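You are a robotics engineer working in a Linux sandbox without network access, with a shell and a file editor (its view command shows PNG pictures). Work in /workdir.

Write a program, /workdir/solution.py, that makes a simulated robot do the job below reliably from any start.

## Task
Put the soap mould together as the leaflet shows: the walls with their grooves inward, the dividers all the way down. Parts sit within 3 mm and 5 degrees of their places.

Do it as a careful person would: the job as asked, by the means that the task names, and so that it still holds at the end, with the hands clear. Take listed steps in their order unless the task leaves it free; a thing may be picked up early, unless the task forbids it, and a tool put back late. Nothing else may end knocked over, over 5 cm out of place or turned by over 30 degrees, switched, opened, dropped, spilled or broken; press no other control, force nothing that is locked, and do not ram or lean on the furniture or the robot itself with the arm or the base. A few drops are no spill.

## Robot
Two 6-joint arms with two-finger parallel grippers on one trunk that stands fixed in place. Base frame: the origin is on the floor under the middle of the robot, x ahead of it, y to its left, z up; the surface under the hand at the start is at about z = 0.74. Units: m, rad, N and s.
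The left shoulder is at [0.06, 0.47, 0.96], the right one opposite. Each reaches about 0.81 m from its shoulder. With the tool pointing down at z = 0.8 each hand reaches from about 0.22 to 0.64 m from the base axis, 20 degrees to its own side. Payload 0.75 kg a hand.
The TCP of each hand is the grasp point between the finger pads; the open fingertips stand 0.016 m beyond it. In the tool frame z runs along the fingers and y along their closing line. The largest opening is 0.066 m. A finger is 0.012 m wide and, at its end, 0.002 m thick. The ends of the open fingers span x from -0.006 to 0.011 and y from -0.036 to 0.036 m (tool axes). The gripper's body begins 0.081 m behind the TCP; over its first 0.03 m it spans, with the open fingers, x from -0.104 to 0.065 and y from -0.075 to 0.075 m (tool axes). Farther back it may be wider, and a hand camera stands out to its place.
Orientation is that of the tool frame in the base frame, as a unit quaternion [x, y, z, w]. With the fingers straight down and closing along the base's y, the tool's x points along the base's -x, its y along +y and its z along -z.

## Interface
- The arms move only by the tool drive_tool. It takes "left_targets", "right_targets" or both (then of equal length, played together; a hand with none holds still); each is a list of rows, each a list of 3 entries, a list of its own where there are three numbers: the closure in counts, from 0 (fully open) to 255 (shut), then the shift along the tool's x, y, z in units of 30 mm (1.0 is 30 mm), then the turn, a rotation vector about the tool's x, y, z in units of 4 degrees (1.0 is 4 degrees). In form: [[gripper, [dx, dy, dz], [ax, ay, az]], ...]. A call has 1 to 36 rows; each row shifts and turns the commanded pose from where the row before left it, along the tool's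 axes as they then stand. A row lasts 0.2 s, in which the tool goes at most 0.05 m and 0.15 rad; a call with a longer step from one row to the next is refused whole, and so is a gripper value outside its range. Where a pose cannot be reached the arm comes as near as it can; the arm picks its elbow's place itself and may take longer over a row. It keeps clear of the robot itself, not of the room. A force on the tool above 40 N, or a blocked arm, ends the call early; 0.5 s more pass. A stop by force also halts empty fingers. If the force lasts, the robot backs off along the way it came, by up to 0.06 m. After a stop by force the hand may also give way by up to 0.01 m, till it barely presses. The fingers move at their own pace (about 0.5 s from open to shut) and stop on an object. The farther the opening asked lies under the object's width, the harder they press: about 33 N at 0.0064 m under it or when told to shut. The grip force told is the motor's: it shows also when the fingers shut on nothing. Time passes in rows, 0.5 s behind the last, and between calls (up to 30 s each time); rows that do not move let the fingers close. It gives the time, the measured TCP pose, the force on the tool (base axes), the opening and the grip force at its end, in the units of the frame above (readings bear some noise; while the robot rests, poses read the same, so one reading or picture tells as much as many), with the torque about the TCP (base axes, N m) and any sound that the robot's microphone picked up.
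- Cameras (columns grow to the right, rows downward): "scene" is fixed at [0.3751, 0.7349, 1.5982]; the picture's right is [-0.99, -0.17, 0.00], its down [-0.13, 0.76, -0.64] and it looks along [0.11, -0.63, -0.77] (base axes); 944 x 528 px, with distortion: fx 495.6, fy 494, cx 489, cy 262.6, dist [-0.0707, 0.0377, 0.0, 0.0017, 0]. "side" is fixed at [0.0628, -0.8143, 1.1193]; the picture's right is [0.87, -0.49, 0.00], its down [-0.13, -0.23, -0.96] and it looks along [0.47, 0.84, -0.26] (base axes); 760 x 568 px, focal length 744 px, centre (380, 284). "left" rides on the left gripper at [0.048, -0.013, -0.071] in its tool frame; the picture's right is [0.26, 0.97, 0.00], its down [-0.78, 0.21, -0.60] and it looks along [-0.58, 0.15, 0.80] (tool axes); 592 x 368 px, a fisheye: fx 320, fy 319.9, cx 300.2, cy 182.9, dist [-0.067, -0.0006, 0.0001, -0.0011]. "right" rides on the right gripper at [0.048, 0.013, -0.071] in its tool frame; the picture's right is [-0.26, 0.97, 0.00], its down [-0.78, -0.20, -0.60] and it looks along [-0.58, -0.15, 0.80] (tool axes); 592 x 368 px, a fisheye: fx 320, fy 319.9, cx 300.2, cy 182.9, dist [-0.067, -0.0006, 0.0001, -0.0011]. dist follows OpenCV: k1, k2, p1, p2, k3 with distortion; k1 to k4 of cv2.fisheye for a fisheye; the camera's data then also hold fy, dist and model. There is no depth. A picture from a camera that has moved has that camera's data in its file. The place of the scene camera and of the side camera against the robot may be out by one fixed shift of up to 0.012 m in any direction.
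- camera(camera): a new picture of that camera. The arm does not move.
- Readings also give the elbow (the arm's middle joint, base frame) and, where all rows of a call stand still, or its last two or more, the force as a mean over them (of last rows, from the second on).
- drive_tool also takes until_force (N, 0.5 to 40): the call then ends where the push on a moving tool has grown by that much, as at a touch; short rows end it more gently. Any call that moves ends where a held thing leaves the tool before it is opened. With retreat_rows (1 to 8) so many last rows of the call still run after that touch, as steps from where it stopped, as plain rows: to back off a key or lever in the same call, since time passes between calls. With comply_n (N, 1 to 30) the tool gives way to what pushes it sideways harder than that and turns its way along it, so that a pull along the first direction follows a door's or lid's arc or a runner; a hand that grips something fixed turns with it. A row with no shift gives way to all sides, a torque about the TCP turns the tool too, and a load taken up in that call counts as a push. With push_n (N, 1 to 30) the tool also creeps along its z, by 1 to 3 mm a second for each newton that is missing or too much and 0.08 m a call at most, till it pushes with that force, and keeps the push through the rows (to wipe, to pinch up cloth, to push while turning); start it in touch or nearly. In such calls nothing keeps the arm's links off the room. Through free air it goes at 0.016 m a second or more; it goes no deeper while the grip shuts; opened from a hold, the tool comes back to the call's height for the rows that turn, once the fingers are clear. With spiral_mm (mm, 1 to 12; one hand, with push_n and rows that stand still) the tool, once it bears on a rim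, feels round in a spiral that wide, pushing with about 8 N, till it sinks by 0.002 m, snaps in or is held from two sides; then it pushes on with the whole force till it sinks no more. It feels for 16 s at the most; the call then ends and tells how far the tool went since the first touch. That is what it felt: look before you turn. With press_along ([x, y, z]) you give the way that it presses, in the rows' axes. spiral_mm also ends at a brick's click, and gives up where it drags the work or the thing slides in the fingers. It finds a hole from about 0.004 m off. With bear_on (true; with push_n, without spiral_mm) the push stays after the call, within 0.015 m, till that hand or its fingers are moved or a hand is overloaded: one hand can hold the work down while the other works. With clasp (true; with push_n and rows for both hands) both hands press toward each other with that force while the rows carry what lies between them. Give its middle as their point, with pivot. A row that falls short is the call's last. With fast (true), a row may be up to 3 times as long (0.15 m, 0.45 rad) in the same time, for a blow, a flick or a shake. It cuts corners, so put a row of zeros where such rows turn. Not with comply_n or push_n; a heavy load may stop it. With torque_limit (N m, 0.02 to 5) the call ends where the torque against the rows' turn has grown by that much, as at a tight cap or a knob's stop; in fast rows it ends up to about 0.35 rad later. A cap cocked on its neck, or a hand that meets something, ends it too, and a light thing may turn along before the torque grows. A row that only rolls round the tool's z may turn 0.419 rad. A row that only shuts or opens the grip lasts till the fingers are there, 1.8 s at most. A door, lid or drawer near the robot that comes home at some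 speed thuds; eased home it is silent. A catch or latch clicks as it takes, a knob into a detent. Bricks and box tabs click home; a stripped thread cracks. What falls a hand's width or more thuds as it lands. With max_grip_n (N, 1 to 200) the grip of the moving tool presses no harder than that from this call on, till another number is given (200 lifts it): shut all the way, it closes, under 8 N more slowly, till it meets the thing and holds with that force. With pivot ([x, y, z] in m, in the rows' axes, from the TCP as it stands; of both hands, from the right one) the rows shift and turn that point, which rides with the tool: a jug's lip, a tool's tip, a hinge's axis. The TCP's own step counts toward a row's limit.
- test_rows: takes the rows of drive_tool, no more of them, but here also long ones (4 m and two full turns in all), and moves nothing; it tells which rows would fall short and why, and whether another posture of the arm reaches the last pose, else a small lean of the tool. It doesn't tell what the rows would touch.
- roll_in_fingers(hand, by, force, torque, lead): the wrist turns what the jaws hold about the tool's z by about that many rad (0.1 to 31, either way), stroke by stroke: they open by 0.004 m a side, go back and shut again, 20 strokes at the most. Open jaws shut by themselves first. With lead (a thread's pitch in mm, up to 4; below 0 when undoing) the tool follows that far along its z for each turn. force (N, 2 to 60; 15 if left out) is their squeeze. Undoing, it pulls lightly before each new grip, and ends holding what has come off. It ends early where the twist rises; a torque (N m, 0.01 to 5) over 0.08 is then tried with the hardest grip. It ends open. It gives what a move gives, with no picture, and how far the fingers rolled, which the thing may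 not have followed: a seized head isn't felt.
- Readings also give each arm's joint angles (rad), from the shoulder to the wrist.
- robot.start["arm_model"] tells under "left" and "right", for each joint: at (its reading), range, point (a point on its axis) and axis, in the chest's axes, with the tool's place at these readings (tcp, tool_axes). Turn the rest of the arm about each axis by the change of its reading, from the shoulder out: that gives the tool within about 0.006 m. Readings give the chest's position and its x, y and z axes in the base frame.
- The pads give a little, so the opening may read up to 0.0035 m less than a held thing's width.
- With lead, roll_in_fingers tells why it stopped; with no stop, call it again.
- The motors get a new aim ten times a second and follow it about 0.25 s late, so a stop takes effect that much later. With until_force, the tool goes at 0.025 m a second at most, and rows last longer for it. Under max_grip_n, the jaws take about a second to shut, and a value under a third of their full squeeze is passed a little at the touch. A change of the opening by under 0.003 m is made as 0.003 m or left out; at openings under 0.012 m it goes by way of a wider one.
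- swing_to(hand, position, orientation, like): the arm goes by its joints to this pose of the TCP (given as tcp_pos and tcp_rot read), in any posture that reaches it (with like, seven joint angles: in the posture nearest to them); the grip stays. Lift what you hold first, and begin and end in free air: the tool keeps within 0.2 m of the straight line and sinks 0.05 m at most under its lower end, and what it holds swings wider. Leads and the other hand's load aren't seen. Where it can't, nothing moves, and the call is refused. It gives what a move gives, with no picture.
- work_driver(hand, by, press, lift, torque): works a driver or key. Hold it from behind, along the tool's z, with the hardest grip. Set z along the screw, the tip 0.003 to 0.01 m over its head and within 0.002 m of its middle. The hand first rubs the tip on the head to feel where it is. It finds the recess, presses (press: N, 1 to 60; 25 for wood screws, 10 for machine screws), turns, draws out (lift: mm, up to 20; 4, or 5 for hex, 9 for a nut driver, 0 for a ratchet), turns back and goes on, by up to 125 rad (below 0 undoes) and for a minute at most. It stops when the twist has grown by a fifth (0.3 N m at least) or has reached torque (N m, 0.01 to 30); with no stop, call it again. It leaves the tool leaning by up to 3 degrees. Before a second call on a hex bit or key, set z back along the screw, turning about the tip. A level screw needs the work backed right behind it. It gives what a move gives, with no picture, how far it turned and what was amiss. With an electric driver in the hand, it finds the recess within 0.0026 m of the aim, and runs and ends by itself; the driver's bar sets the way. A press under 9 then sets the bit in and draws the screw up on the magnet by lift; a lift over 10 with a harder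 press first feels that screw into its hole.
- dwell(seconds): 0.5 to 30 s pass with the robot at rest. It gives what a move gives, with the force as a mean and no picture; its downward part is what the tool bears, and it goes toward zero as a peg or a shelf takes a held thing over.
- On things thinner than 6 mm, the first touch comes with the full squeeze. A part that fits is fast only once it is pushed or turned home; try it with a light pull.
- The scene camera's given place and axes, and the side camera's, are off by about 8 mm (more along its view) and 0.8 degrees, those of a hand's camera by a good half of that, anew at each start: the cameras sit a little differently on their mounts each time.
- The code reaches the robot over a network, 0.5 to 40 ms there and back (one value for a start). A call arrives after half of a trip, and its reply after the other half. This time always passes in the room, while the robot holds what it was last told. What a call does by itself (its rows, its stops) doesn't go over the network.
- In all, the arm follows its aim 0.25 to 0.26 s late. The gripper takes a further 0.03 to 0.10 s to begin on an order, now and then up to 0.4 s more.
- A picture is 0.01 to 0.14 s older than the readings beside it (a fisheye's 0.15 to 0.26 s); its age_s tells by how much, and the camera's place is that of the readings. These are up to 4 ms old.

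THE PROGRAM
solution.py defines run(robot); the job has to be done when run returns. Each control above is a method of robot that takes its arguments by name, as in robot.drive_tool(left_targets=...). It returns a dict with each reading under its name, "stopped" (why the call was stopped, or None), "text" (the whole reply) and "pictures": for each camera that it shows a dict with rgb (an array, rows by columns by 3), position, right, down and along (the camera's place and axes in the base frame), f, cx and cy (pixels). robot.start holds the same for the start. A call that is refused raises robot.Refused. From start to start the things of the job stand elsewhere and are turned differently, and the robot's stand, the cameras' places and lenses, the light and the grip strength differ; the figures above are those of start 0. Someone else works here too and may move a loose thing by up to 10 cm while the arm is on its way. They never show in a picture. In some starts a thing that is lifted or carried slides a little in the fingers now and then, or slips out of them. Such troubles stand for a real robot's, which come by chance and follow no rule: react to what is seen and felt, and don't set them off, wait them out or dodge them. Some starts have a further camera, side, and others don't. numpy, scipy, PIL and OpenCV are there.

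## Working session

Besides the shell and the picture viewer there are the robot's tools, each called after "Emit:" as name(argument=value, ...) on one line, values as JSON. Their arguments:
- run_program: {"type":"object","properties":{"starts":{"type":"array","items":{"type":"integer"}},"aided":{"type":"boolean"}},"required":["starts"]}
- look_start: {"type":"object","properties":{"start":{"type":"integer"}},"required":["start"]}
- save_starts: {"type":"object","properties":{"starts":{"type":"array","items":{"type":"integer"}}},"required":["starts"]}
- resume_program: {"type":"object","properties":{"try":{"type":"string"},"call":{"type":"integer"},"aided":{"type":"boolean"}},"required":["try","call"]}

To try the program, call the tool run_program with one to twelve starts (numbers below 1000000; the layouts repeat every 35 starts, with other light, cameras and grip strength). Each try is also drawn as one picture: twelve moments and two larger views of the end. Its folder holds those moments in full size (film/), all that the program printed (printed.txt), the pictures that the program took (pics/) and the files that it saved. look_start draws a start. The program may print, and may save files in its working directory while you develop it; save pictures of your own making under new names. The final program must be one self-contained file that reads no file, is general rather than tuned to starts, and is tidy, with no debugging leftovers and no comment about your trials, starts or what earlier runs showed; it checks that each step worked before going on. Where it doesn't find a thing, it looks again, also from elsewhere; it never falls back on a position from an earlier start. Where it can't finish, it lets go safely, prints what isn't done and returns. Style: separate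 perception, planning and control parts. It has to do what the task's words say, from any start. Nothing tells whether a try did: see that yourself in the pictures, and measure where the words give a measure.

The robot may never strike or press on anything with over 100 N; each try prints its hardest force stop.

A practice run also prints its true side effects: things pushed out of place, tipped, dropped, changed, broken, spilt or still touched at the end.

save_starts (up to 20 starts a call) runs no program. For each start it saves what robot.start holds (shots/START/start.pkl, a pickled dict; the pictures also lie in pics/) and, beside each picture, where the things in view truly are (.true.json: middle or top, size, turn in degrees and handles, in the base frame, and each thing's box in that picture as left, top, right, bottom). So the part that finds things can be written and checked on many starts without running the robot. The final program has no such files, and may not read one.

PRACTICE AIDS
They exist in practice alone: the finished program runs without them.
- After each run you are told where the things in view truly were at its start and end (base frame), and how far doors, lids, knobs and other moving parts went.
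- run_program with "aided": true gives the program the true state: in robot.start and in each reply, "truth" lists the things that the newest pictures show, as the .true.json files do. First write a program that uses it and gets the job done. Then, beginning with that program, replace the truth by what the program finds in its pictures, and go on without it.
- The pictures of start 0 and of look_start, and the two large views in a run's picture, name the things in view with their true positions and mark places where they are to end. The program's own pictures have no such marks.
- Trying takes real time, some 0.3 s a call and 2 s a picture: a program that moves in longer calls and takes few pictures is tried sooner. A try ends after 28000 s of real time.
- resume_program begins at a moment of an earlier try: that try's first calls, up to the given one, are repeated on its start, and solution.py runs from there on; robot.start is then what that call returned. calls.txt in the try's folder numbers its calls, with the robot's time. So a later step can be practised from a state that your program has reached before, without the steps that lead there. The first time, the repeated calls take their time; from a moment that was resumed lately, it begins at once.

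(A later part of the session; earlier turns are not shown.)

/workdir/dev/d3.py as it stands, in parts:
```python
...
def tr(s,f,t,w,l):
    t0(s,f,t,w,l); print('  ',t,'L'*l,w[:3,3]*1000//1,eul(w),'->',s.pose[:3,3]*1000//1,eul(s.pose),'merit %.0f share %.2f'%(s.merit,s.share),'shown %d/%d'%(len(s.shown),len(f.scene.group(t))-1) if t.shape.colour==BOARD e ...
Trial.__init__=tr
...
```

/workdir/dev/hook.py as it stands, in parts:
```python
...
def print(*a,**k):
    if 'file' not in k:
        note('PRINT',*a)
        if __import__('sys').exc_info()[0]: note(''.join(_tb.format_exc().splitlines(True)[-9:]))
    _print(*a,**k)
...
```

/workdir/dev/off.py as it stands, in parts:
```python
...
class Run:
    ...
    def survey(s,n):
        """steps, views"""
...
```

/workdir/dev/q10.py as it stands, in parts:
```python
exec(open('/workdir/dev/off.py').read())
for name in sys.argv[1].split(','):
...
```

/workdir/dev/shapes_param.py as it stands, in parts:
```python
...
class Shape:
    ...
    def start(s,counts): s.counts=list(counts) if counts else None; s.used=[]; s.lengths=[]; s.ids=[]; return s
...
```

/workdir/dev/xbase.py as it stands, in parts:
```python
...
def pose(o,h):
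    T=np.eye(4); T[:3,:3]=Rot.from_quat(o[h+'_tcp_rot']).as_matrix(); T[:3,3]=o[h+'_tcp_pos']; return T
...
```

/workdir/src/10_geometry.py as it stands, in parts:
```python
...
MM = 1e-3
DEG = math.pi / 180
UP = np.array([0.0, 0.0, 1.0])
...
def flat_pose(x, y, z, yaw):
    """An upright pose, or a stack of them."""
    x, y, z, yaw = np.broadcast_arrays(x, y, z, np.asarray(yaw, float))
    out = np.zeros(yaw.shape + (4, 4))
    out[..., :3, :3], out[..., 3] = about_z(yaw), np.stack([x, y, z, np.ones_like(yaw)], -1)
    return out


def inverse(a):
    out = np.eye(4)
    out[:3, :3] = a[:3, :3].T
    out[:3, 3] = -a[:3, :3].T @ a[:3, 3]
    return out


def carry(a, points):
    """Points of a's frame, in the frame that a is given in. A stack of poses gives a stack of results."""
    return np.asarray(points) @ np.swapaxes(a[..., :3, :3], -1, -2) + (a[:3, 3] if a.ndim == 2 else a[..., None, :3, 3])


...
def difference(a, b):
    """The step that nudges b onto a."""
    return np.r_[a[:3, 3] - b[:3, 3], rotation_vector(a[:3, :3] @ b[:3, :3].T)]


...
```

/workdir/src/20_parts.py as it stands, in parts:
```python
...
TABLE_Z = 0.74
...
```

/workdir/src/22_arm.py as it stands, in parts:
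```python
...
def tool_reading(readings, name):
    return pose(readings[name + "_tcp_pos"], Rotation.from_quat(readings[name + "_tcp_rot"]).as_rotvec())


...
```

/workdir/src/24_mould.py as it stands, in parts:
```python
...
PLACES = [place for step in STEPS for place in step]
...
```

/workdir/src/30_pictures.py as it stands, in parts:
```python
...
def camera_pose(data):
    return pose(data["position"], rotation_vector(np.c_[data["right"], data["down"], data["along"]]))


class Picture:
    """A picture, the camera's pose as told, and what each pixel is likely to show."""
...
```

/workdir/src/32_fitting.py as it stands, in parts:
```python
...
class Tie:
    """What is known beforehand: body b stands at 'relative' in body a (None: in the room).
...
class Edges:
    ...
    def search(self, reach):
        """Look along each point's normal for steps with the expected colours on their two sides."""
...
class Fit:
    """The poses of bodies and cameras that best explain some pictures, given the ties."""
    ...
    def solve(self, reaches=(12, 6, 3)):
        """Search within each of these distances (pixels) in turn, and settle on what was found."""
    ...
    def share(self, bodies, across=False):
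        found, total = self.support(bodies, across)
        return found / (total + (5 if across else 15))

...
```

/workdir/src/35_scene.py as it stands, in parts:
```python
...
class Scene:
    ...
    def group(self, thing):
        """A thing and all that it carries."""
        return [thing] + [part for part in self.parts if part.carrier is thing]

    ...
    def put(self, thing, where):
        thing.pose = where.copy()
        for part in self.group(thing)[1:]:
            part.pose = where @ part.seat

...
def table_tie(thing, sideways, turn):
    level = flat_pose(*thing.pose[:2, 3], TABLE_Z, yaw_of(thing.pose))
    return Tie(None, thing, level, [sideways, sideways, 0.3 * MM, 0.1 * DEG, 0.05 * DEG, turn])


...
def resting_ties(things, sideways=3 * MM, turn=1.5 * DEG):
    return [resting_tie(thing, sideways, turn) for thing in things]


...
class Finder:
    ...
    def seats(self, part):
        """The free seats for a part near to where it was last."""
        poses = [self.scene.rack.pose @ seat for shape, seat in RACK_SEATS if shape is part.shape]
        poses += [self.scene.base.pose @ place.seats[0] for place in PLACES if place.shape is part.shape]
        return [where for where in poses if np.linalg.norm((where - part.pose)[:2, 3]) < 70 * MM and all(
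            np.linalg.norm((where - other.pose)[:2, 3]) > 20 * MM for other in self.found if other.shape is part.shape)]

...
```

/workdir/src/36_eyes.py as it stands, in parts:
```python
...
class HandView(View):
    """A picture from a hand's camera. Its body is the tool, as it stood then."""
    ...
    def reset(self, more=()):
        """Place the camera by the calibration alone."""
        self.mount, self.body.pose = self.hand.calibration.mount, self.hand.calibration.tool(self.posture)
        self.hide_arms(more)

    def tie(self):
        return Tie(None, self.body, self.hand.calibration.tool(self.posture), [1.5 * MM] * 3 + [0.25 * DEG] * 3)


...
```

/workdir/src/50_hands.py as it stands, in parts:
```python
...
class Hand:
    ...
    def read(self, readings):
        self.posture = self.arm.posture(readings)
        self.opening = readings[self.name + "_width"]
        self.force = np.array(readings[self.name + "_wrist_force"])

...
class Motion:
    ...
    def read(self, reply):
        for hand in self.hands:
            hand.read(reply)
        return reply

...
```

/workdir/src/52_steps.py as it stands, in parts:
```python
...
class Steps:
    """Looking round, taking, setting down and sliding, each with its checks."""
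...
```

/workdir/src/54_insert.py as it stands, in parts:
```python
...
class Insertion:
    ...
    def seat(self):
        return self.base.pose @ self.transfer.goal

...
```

```bash
cd /workdir && cat > /tmp/m.py <<'EOF'
import numpy as np
# base, side, end, side, end, long, short x3: x y yaw (mm, degrees); all heights were 765 / 790 / 799
D={300:"368 41 171 354 -47 171 492 22 -99 381 130 -9 244 60 81 367 41 -9 426 32 81 309 50 81 367 41 82",
303:"351 30 179 350 -59 179 226 32 89 353 119 -1 478 30 -91 352 30 179 352 31 -91 411 29 -91 292 31 89",
306:"312 31 -93 223 36 87 318 157 -3 401 27 -93 305 -94 177 312 32 87 316 92 -3 309 -28 -3 312 32 177",
309:"354 29 2 357 -60 -178 480 33 -88 351 118 2 229 26 92 354 30 2 414 32 92 354 29 92 294 27 91",
312:"366 29 5 374 -60 -175 492 40 -85 359 118 5 241 18 95 366 29 5 427 34 95 307 23 95 366 28 95",
315:"356 20 -179 359 -69 -179 483 24 -89 355 110 1 232 18 91 357 22 1 357 22 91 298 21 91 417 24 91",
318:"351 47 1 350 136 0 225 47 91 351 -43 -179 476 47 -89 350 47 0 291 47 91 350 47 91 411 48 91",
321:"351 30 180 351 -59 180 477 29 -90 351 119 0 225 31 90 351 29 0 290 30 90 351 30 -90 411 28 -90",
324:"352 46 0 352 136 0 478 48 -90 353 -43 -180 227 45 90 352 47 -179 352 46 -90 292 47 90 412 48 91",
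327:"358 51 178 356 -38 178 485 48 -92 362 141 -2 233 57 88 359 53 178 299 54 88 358 53 -92 419 51 -92",
330:"346 39 180 346 -50 180 472 40 -90 347 129 0 221 39 89 346 40 0 407 40 90 347 40 90 287 40 90",
333:"348 39 2 346 128 2 223 35 92 351 -50 -178 474 43 -88 349 40 2 289 38 92 349 41 91 408 42 92"}
S=[(0,89,0),(0,-89,180)];E=[(125.5,0,-90),(-125.5,0,90)];L=[(0,0,0),(0,0,180)];H=[(k,0,s) for k in(-60,0,60) for s in(90,-90)]
for n,s in D.items():
    v=np.array(s.split(),float).reshape(-1,3); best=None
    for d in np.linspace(-.5,.5,11):
        a=np.radians(v[0,2]+d); R=np.array([[np.cos(a),np.sin(a)],[-np.sin(a),np.cos(a)]]); out=[]
        for p,P in zip(v[1:],(S,E,S,E,L,H,H,H)):
            q=R@(p[:2]-v[0,:2]); out.append(min(((np.hypot(*(q-c[:2])),abs((p[2]-v[0,2]-c[2]+180)%360-180)) for c in np.array(P,float)),key=sum))
        if abs(d)<1e-9: plain=np.max(out,0)
        best=np.max(out,0) if best is None or np.max(out,0)[0]<best[0] else best
    print(n,'worst %.1f mm %.0f deg (%.1f mm allowing for the rounded turn)'%(*plain,best[0]))
EOF
python3 /tmp/m.py; for s in 327 330 333; do echo "== $s"; grep -n -i "left the tool\|thud" runs/028_start$s/calls.txt | cut -c1-200 | head -5; done; head -3 runs/028_start330/calls.txt | cut -c1-200; cmp solution.py bak/solution_final1.py && echo same
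```

```text
300 worst 1.4 mm 1 deg (1.3 mm allowing for the rounded turn)
303 worst 2.7 mm 0 deg (1.9 mm allowing for the rounded turn)
306 worst 1.4 mm 0 deg (1.3 mm allowing for the rounded turn)
309 worst 1.4 mm 1 deg (1.1 mm allowing for the rounded turn)
312 worst 1.2 mm 0 deg (1.2 mm allowing for the rounded turn)
315 worst 3.1 mm 0 deg (3.0 mm allowing for the rounded turn)
318 worst 2.3 mm 1 deg (1.3 mm allowing for the rounded turn)
321 worst 2.0 mm 0 deg (1.5 mm allowing for the rounded turn)
324 worst 2.1 mm 1 deg (1.5 mm allowing for the rounded turn)
327 worst 2.3 mm 0 deg (2.2 mm allowing for the rounded turn)
330 worst 1.4 mm 1 deg (1.4 mm allowing for the rounded turn)
333 worst 2.2 mm 1 deg (2.2 mm allowing for the rounded turn)
== 327
== 330
== 333
1 4.0 s drive_tool
2 8.9 s drive_tool
3 12.0 s drive_tool
same
```

View /workdir/runs/028_start330/film.png

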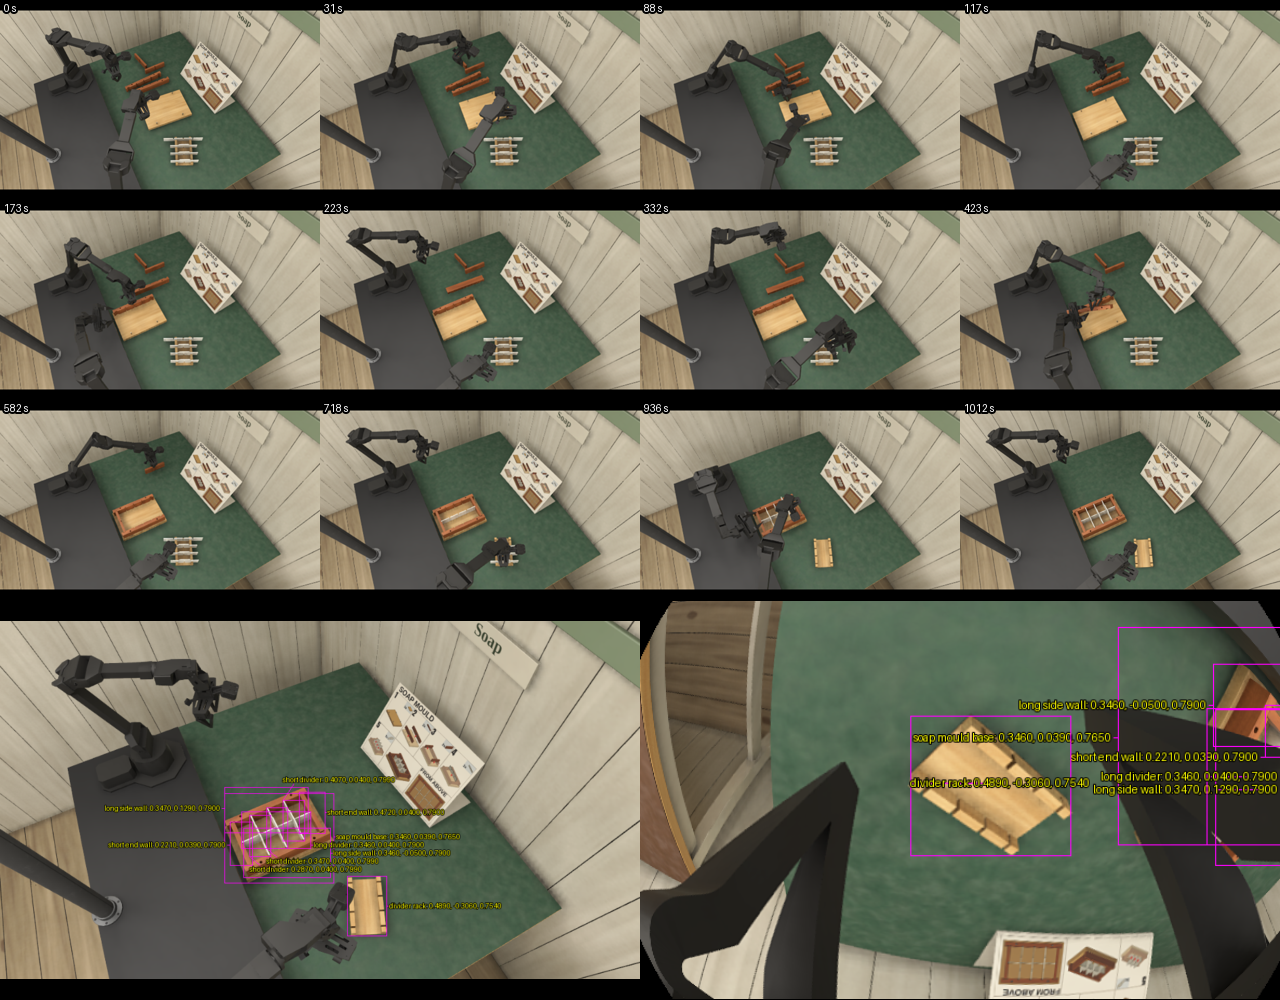

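View /workdir/runs/028_start327/film.png

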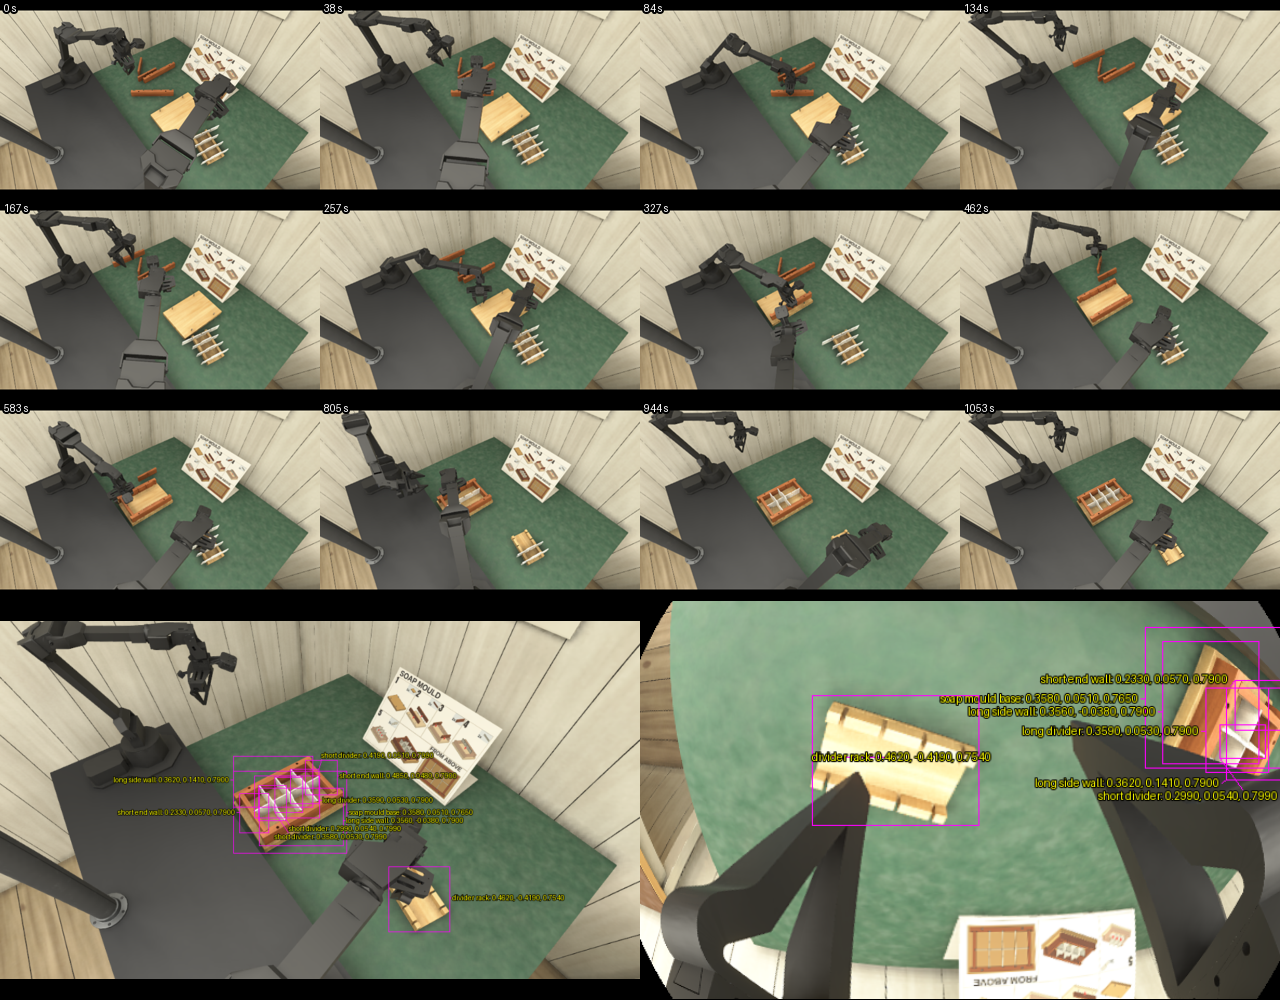

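Emit:
save_starts(starts=[315,303])

```text
shots/315: start.pkl, pics/000_scene.true.json, pics/000_right.true.json, pics/000_left.true.json, pics/000_side.true.json
shots/303: start.pkl, pics/000_scene.true.json, pics/000_right.true.json, pics/000_left.true.json, pics/000_side.true.json
```

```bash
cd /workdir && ls runs/028_start315/pics | wc -l; ls runs/028_start315/pics | sed -n '1,6p'; ls runs/028_start315/pics | tail -4; f=$(ls runs/028_start315/pics/*.json | tail -1); head -c 600 $f; echo; grep -n "def seat_tie" -A8 src/35_scene.py; grep -n "def settle" -A22 src/35_scene.py; grep -n "def camera_pose" -A4 src/*.py
```

```text
314
000_left.json
000_left.png
000_right.json
000_right.png
000_scene.json
000_scene.png
481_left.json
481_left.png
482_right.json
482_right.png
{"position": [0.2257, -0.2244, 1.1347], "right": [-0.2347, 0.9713, -0.038], "down": [0.8502, 0.2241, 0.4762], "along": [0.4711, 0.0794, -0.8785], "f": 320.0, "cx": 300.2, "cy": 182.9, "fy": 319.9, "dist": [-0.067, -0.0006, 0.0001, -0.0011], "model": "fisheye", "age_s": 0.204}
100:def seat_tie(part):
101-    """A part sits in the rack or the mould with some play."""
102-    if part.carrier.shape is RACK:
103-        return Tie(part.carrier, part, part.seat, [8 * MM, 0.7 * MM, 0.4 * MM, 3 * DEG, 0.2 * DEG, 0.7 * DEG])
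104-    return Tie(part.carrier, part, part.seat, [0.4 * MM, 0.5 * MM, 0.3 * MM, 1 * DEG, 0.1 * DEG, 0.3 * DEG])
105-
106-
107-def grip_tie(tool, part, seat, by_edges=False):
108-    """A held part lies flat between the pads, but may slide and swing there."""
68:    def settle(self, part):
69-        """Note whether a loose part is in fact seated in the mould, or stands on the table."""
70-        ends, filled = part.shape.bounds * [1, 0, 0], [other.place for other in self.parts]
71-        middles = ends + BREADTH / 2 * UP
72-        for place in [place for place in PLACES if place.shape is part.shape and place not in filled]:
73-            for seat in place.seats:
74-                off = inverse(self.base.pose @ seat) @ part.pose
75-                misses = carry(off, middles) - middles
76-                if (np.clip(misses, *self.SEATED) == misses).all() and off[2, 2] > math.cos(6 * DEG):
77-                    part.carrier, part.seat, part.place, part.loose = self.base, seat, place, False
78-        if part.pose[2, 2] > math.cos(5 * DEG) and (carry(part.pose, ends)[:, 2] < TABLE_Z + 3 * MM).all():
79-            part.loose = False
80-
81-    def chart_table(self, views):
82-        """Note the bare table. Any wide patch on it that no thing explains is taken to rise steeply from its front."""
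83-        colours, trust = map(np.array, zip(*(Ground.seen_at(view, 0.0) for view in views)))
84-        self.floor = (colours[..., TABLE] * trust).sum(0) > 0.35 * trust.sum(0)
85-        for thing in self.things:
86-            if not thing.held:
87-                self.floor |= Ground.outline(thing.corners(), 12 * MM)
88-        x, y = np.moveaxis(Ground.POINTS, -1, 0)
89-        patches = np.uint8(~self.floor & (x > 0.3) & (np.abs(y) < 0.56))
90-        patches = cv2.morphologyEx(patches, cv2.MORPH_OPEN, np.ones((19, 19)))
src/30_pictures.py:72:def camera_pose(data):
src/30_pictures.py-73-    return pose(data["position"], rotation_vector(np.c_[data["right"], data["down"], data["along"]]))
src/30_pictures.py-74-
src/30_pictures.py-75-
src/30_pictures.py-76-class Picture:
```

```bash
cd /workdir && cat > dev/fine.py <<'EOF'
# offsets of the parts from their places, measured in the last look round of a try: fine.py RUN START x y yaw
exec(open('/workdir/dev/off.py').read())
import json
d='/workdir/runs/'+sys.argv[1]+'/pics/'; start=pickle.load(open('/workdir/shots/%s/start.pkl'%sys.argv[2],'rb'))
class R: pass
r=R(); r.start=start; st=Steps(r); sc=st.scene
mounts={h:inverse(tool_reading(start,h.name))@camera_pose(start['pictures'][h.name]) for h in st.hands}
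files=[f for f in sorted(glob.glob(d+'*.json')) if re.search(r'\d+_(left|right).json',f) and '/000_' not in f] if (re:=__import__('re')) else 0
def load(f): return dict(json.load(open(f)),rgb=cv2.imread(f[:-4]+'png')[:,:,::-1].copy())
def views(fs):
    out=[]
    for pair in zip(fs[::2],fs[1::2]):
        D={h:load([f for f in pair if h.name in f][0]) for h in st.hands}
        arms={h:(h.arm.solve(camera_pose(D[h])@inverse(mounts[h])),0.066) for h in st.hands}
        for h in st.hands:
            p=Picture(D[h],st.eyes.latest[h].cast if h in st.eyes.latest else None); st.eyes.latest[h]=p; out.append(HandView(h,p,arms))
    return out
print('lost at first',st.eyes.survey(views(files[:16])))
V=views(files[-16:]); x,y,yaw=map(float,sys.argv[3:6])
for p,pl in zip(sc.parts,PLACES): p.carrier,p.seat,p.place=sc.base,pl.seats[0],pl
sc.put(sc.base,flat_pose(x*MM,y*MM,TABLE_Z,yaw*DEG))
for v in V: v.reset()
G=sc.group(sc.base)
Fit(V,G,resting_ties(G,0.02,0.05)+[v.tie() for v in V]).solve((20,10,5,2.5))
ties=[table_tie(sc.base,0.02,0.05)]+[Tie(sc.base,p,p.seat,[4*MM]*3+[2*DEG]*3) for p in sc.parts]+[v.tie() for v in V]
f=Fit(V,G,ties).solve((5,2.5,2.5))
for p in sc.parts:
    m=p.shape.height/2*UP; o=(carry(inverse(sc.base.pose)@p.pose,m)-carry(p.seat,m))/MM
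    print('%-14s'%p,p.seat[:2,3]/MM,o,'%.1f mm'%np.linalg.norm(o),'%.1f deg'%(np.linalg.norm(difference(p.pose,sc.base.pose@p.seat)[3:])/DEG),'share %.2f'%f.share([p]))
EOF
(python3 dev/fine.py 028_start315 315 356 20 1 > /tmp/a.txt 2>&1 & python3 dev/fine.py 028_start303 303 351 30 -1 > /tmp/b.txt 2>&1; wait); head -14 /tmp/a.txt /tmp/b.txt | cut -c1-160
```

```text
==> /tmp/a.txt <==
lost at first []
side wall      [ 0. 89.] [1.06 0.89 0.58] 1.5 mm 0.2 deg share 0.92
side wall      [  0. -89.] [ 0.67 -0.04  1.18] 1.4 mm 0.1 deg share 0.92
end wall       [125.5   0. ] [1.46 0.85 0.67] 1.8 mm 0.1 deg share 0.93
end wall       [-125.5    0. ] [1.36 0.57 0.67] 1.6 mm 0.9 deg share 0.89
long divider   [0. 0.] [1.68 1.5  1.52] 2.7 mm 0.7 deg share 0.81
short divider  [60.  0.] [1.03 2.   1.37] 2.6 mm 0.7 deg share 0.90
short divider  [0. 0.] [0.79 1.57 1.07] 2.1 mm 0.2 deg share 0.90
short divider  [-60.   0.] [1.06 1.28 1.61] 2.3 mm 1.1 deg share 0.83

==> /tmp/b.txt <==
lost at first []
side wall      [ 0. 89.] [1.01 0.55 0.66] 1.3 mm 0.2 deg share 0.92
side wall      [  0. -89.] [0.8  0.41 1.16] 1.5 mm 0.2 deg share 0.92
end wall       [125.5   0. ] [1.68 1.68 0.45] 2.4 mm 0.1 deg share 0.91
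end wall       [-125.5    0. ] [0.99 0.63 0.43] 1.2 mm 0.5 deg share 0.74
long divider   [0. 0.] [1.11 0.62 1.37] 1.9 mm 1.1 deg share 0.79
short divider  [60.  0.] [0.72 0.5  1.22] 1.5 mm 0.5 deg share 0.89
short divider  [0. 0.] [1.45 0.64 1.32] 2.1 mm 0.2 deg share 0.88
short divider  [-60.   0.] [0.57 0.44 1.5 ] 1.7 mm 1.0 deg share 0.83
```

```bash
cd /workdir && cat > dev/fine2.py <<'EOF'
# sideways offsets of the parts from their places in the last look round of logged tries, in the robot's axes
exec(open('/workdir/dev/off.py').read())
for d in sorted(glob.glob('/workdir/runs/02[567]_*'))[int(sys.argv[1])::2]:
    r=Run(os.path.basename(d)); n=max(n for n,S in r.S.items() if S['kind']=='survey'); st,V=r.survey(n); sc=st.scene
    for v in V: v.reset()
    G=sc.group(sc.base)
    Fit(V,G,resting_ties(G,0.02,0.05)+[v.tie() for v in V]).solve((10,5,2.5))
    ties=[table_tie(sc.base,0.02,0.05)]+[Tie(sc.base,p,p.seat,[4*MM,4*MM,4*MM]+[2*DEG]*3) for p in sc.parts]+[v.tie() for v in V]
    Fit(V,G,ties).solve((5,2.5,2.5))
    O=[]
    for p in sc.parts:
        m=p.shape.height/2*UP; O.append((carry(p.pose,m)-carry(sc.base.pose@p.seat,m))/MM)
    print(os.path.basename(d),' '.join('%.2f'%x for x in np.ravel(O)),flush=True)
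EOF
(OMP_NUM_THREADS=1 python3 dev/fine2.py 0 > /tmp/a.txt 2>&1 & OMP_NUM_THREADS=1 python3 dev/fine2.py 1 > /tmp/b.txt 2>&1; wait); python3 - <<'EOF'
import numpy as np
np.set_printoptions(precision=1,suppress=True,linewidth=200)
L=[l.split() for f in('/tmp/a.txt','/tmp/b.txt') for l in open(f) if l.startswith('02')]
O=np.array([l[1:] for l in L],float).reshape(len(L),8,3); h=np.linalg.norm(O[...,:2],axis=2)
print(len(L))
for n,s in(('side',slice(0,2)),('end',slice(2,4)),('long',slice(4,5)),('short',slice(5,8))):
    print(n,'mean',O[:,s].mean((0,1)),'sd',O[:,s].std((0,1)),'top',np.sort(h[:,s].ravel())[-6:])
print([(L[i][0],O[i,4]) for i in np.argsort(h[:,4])[-3:]])
EOF
```

```text
36
side mean [0.5 0.3 0.9] sd [0.3 0.5 0.3] top [1.1 1.1 1.1 1.1 1.2 1.4]
end mean [0.7 0.3 0.7] sd [0.7 0.8 0.4] top [2.  2.  2.2 2.3 2.5 3. ]
long mean [0.7 1.  1.4] sd [0.4 0.7 0.3] top [1.8 1.8 1.8 1.9 2.5 2.7]
short mean [0.5 0.8 1.3] sd [0.6 0.8 0.3] top [2.1 2.2 2.3 2.4 2.4 2.5]
[('026_start122', array([1. , 1.6, 1.6])), ('026_start123', array([0.2, 2.5, 1.2])), ('027_start131', array([0.5, 2.6, 1.7]))]
```

```bash
cd /workdir && python3 - <<'EOF'
import glob,json,re,cv2,numpy as np
d='runs/028_start333/'
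C=[l.split() for l in open(d+'calls.txt')]
F=sorted(f for f in glob.glob(d+'pics/*.png') if '/000_' not in f)
cams=[c for c in C if c[3].startswith('camera')]
P=[np.array(json.load(open(f[:-3]+'json'))['position']) for f in F]
first=[i for i in range(len(F)-1) if np.linalg.norm(P[i]-P[0])<0.04 and 'left' in F[i] and np.linalg.norm(P[i+2]-P[2])<0.05] 
print(len(cams),len(F),first,[cams[i][:2] for i in first])
i=first[1]
print([(f[-14:],c[1]) for f,c in zip(F[i-4:i],cams[i-4:i])])
prev=[k for k in range(i-1) if 'right' in F[k] and 'right' in F[k+1] and 'right' in F[k-1]][-1:]
T=[cv2.imread(F[k]) for k in prev+[i-1]]
for t,k in zip(T,prev+[i-1]): cv2.putText(t,cams[k][1]+' s',(5,20),0,.7,(0,255,255),2)
cv2.imwrite('v/m.png',np.hstack(T))
EOF
```

```text
180 180 [0, 136, 164] [['5', '12.3'], ['419', '762.1'], ['490', '871.0']]
[('/446_right.png', '722.9'), ('s/453_left.png', '731.7'), ('/454_right.png', '731.7'), ('/459_right.png', '751.0')]
```

View /workdir/v/m.png

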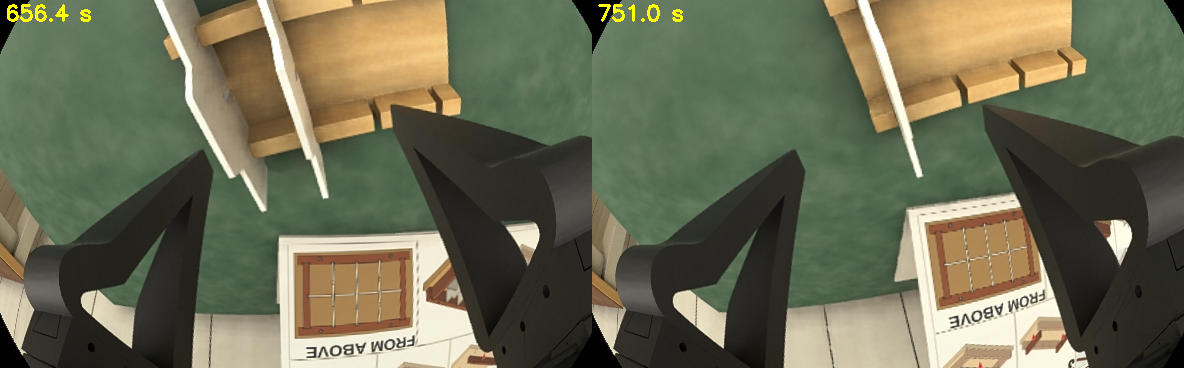

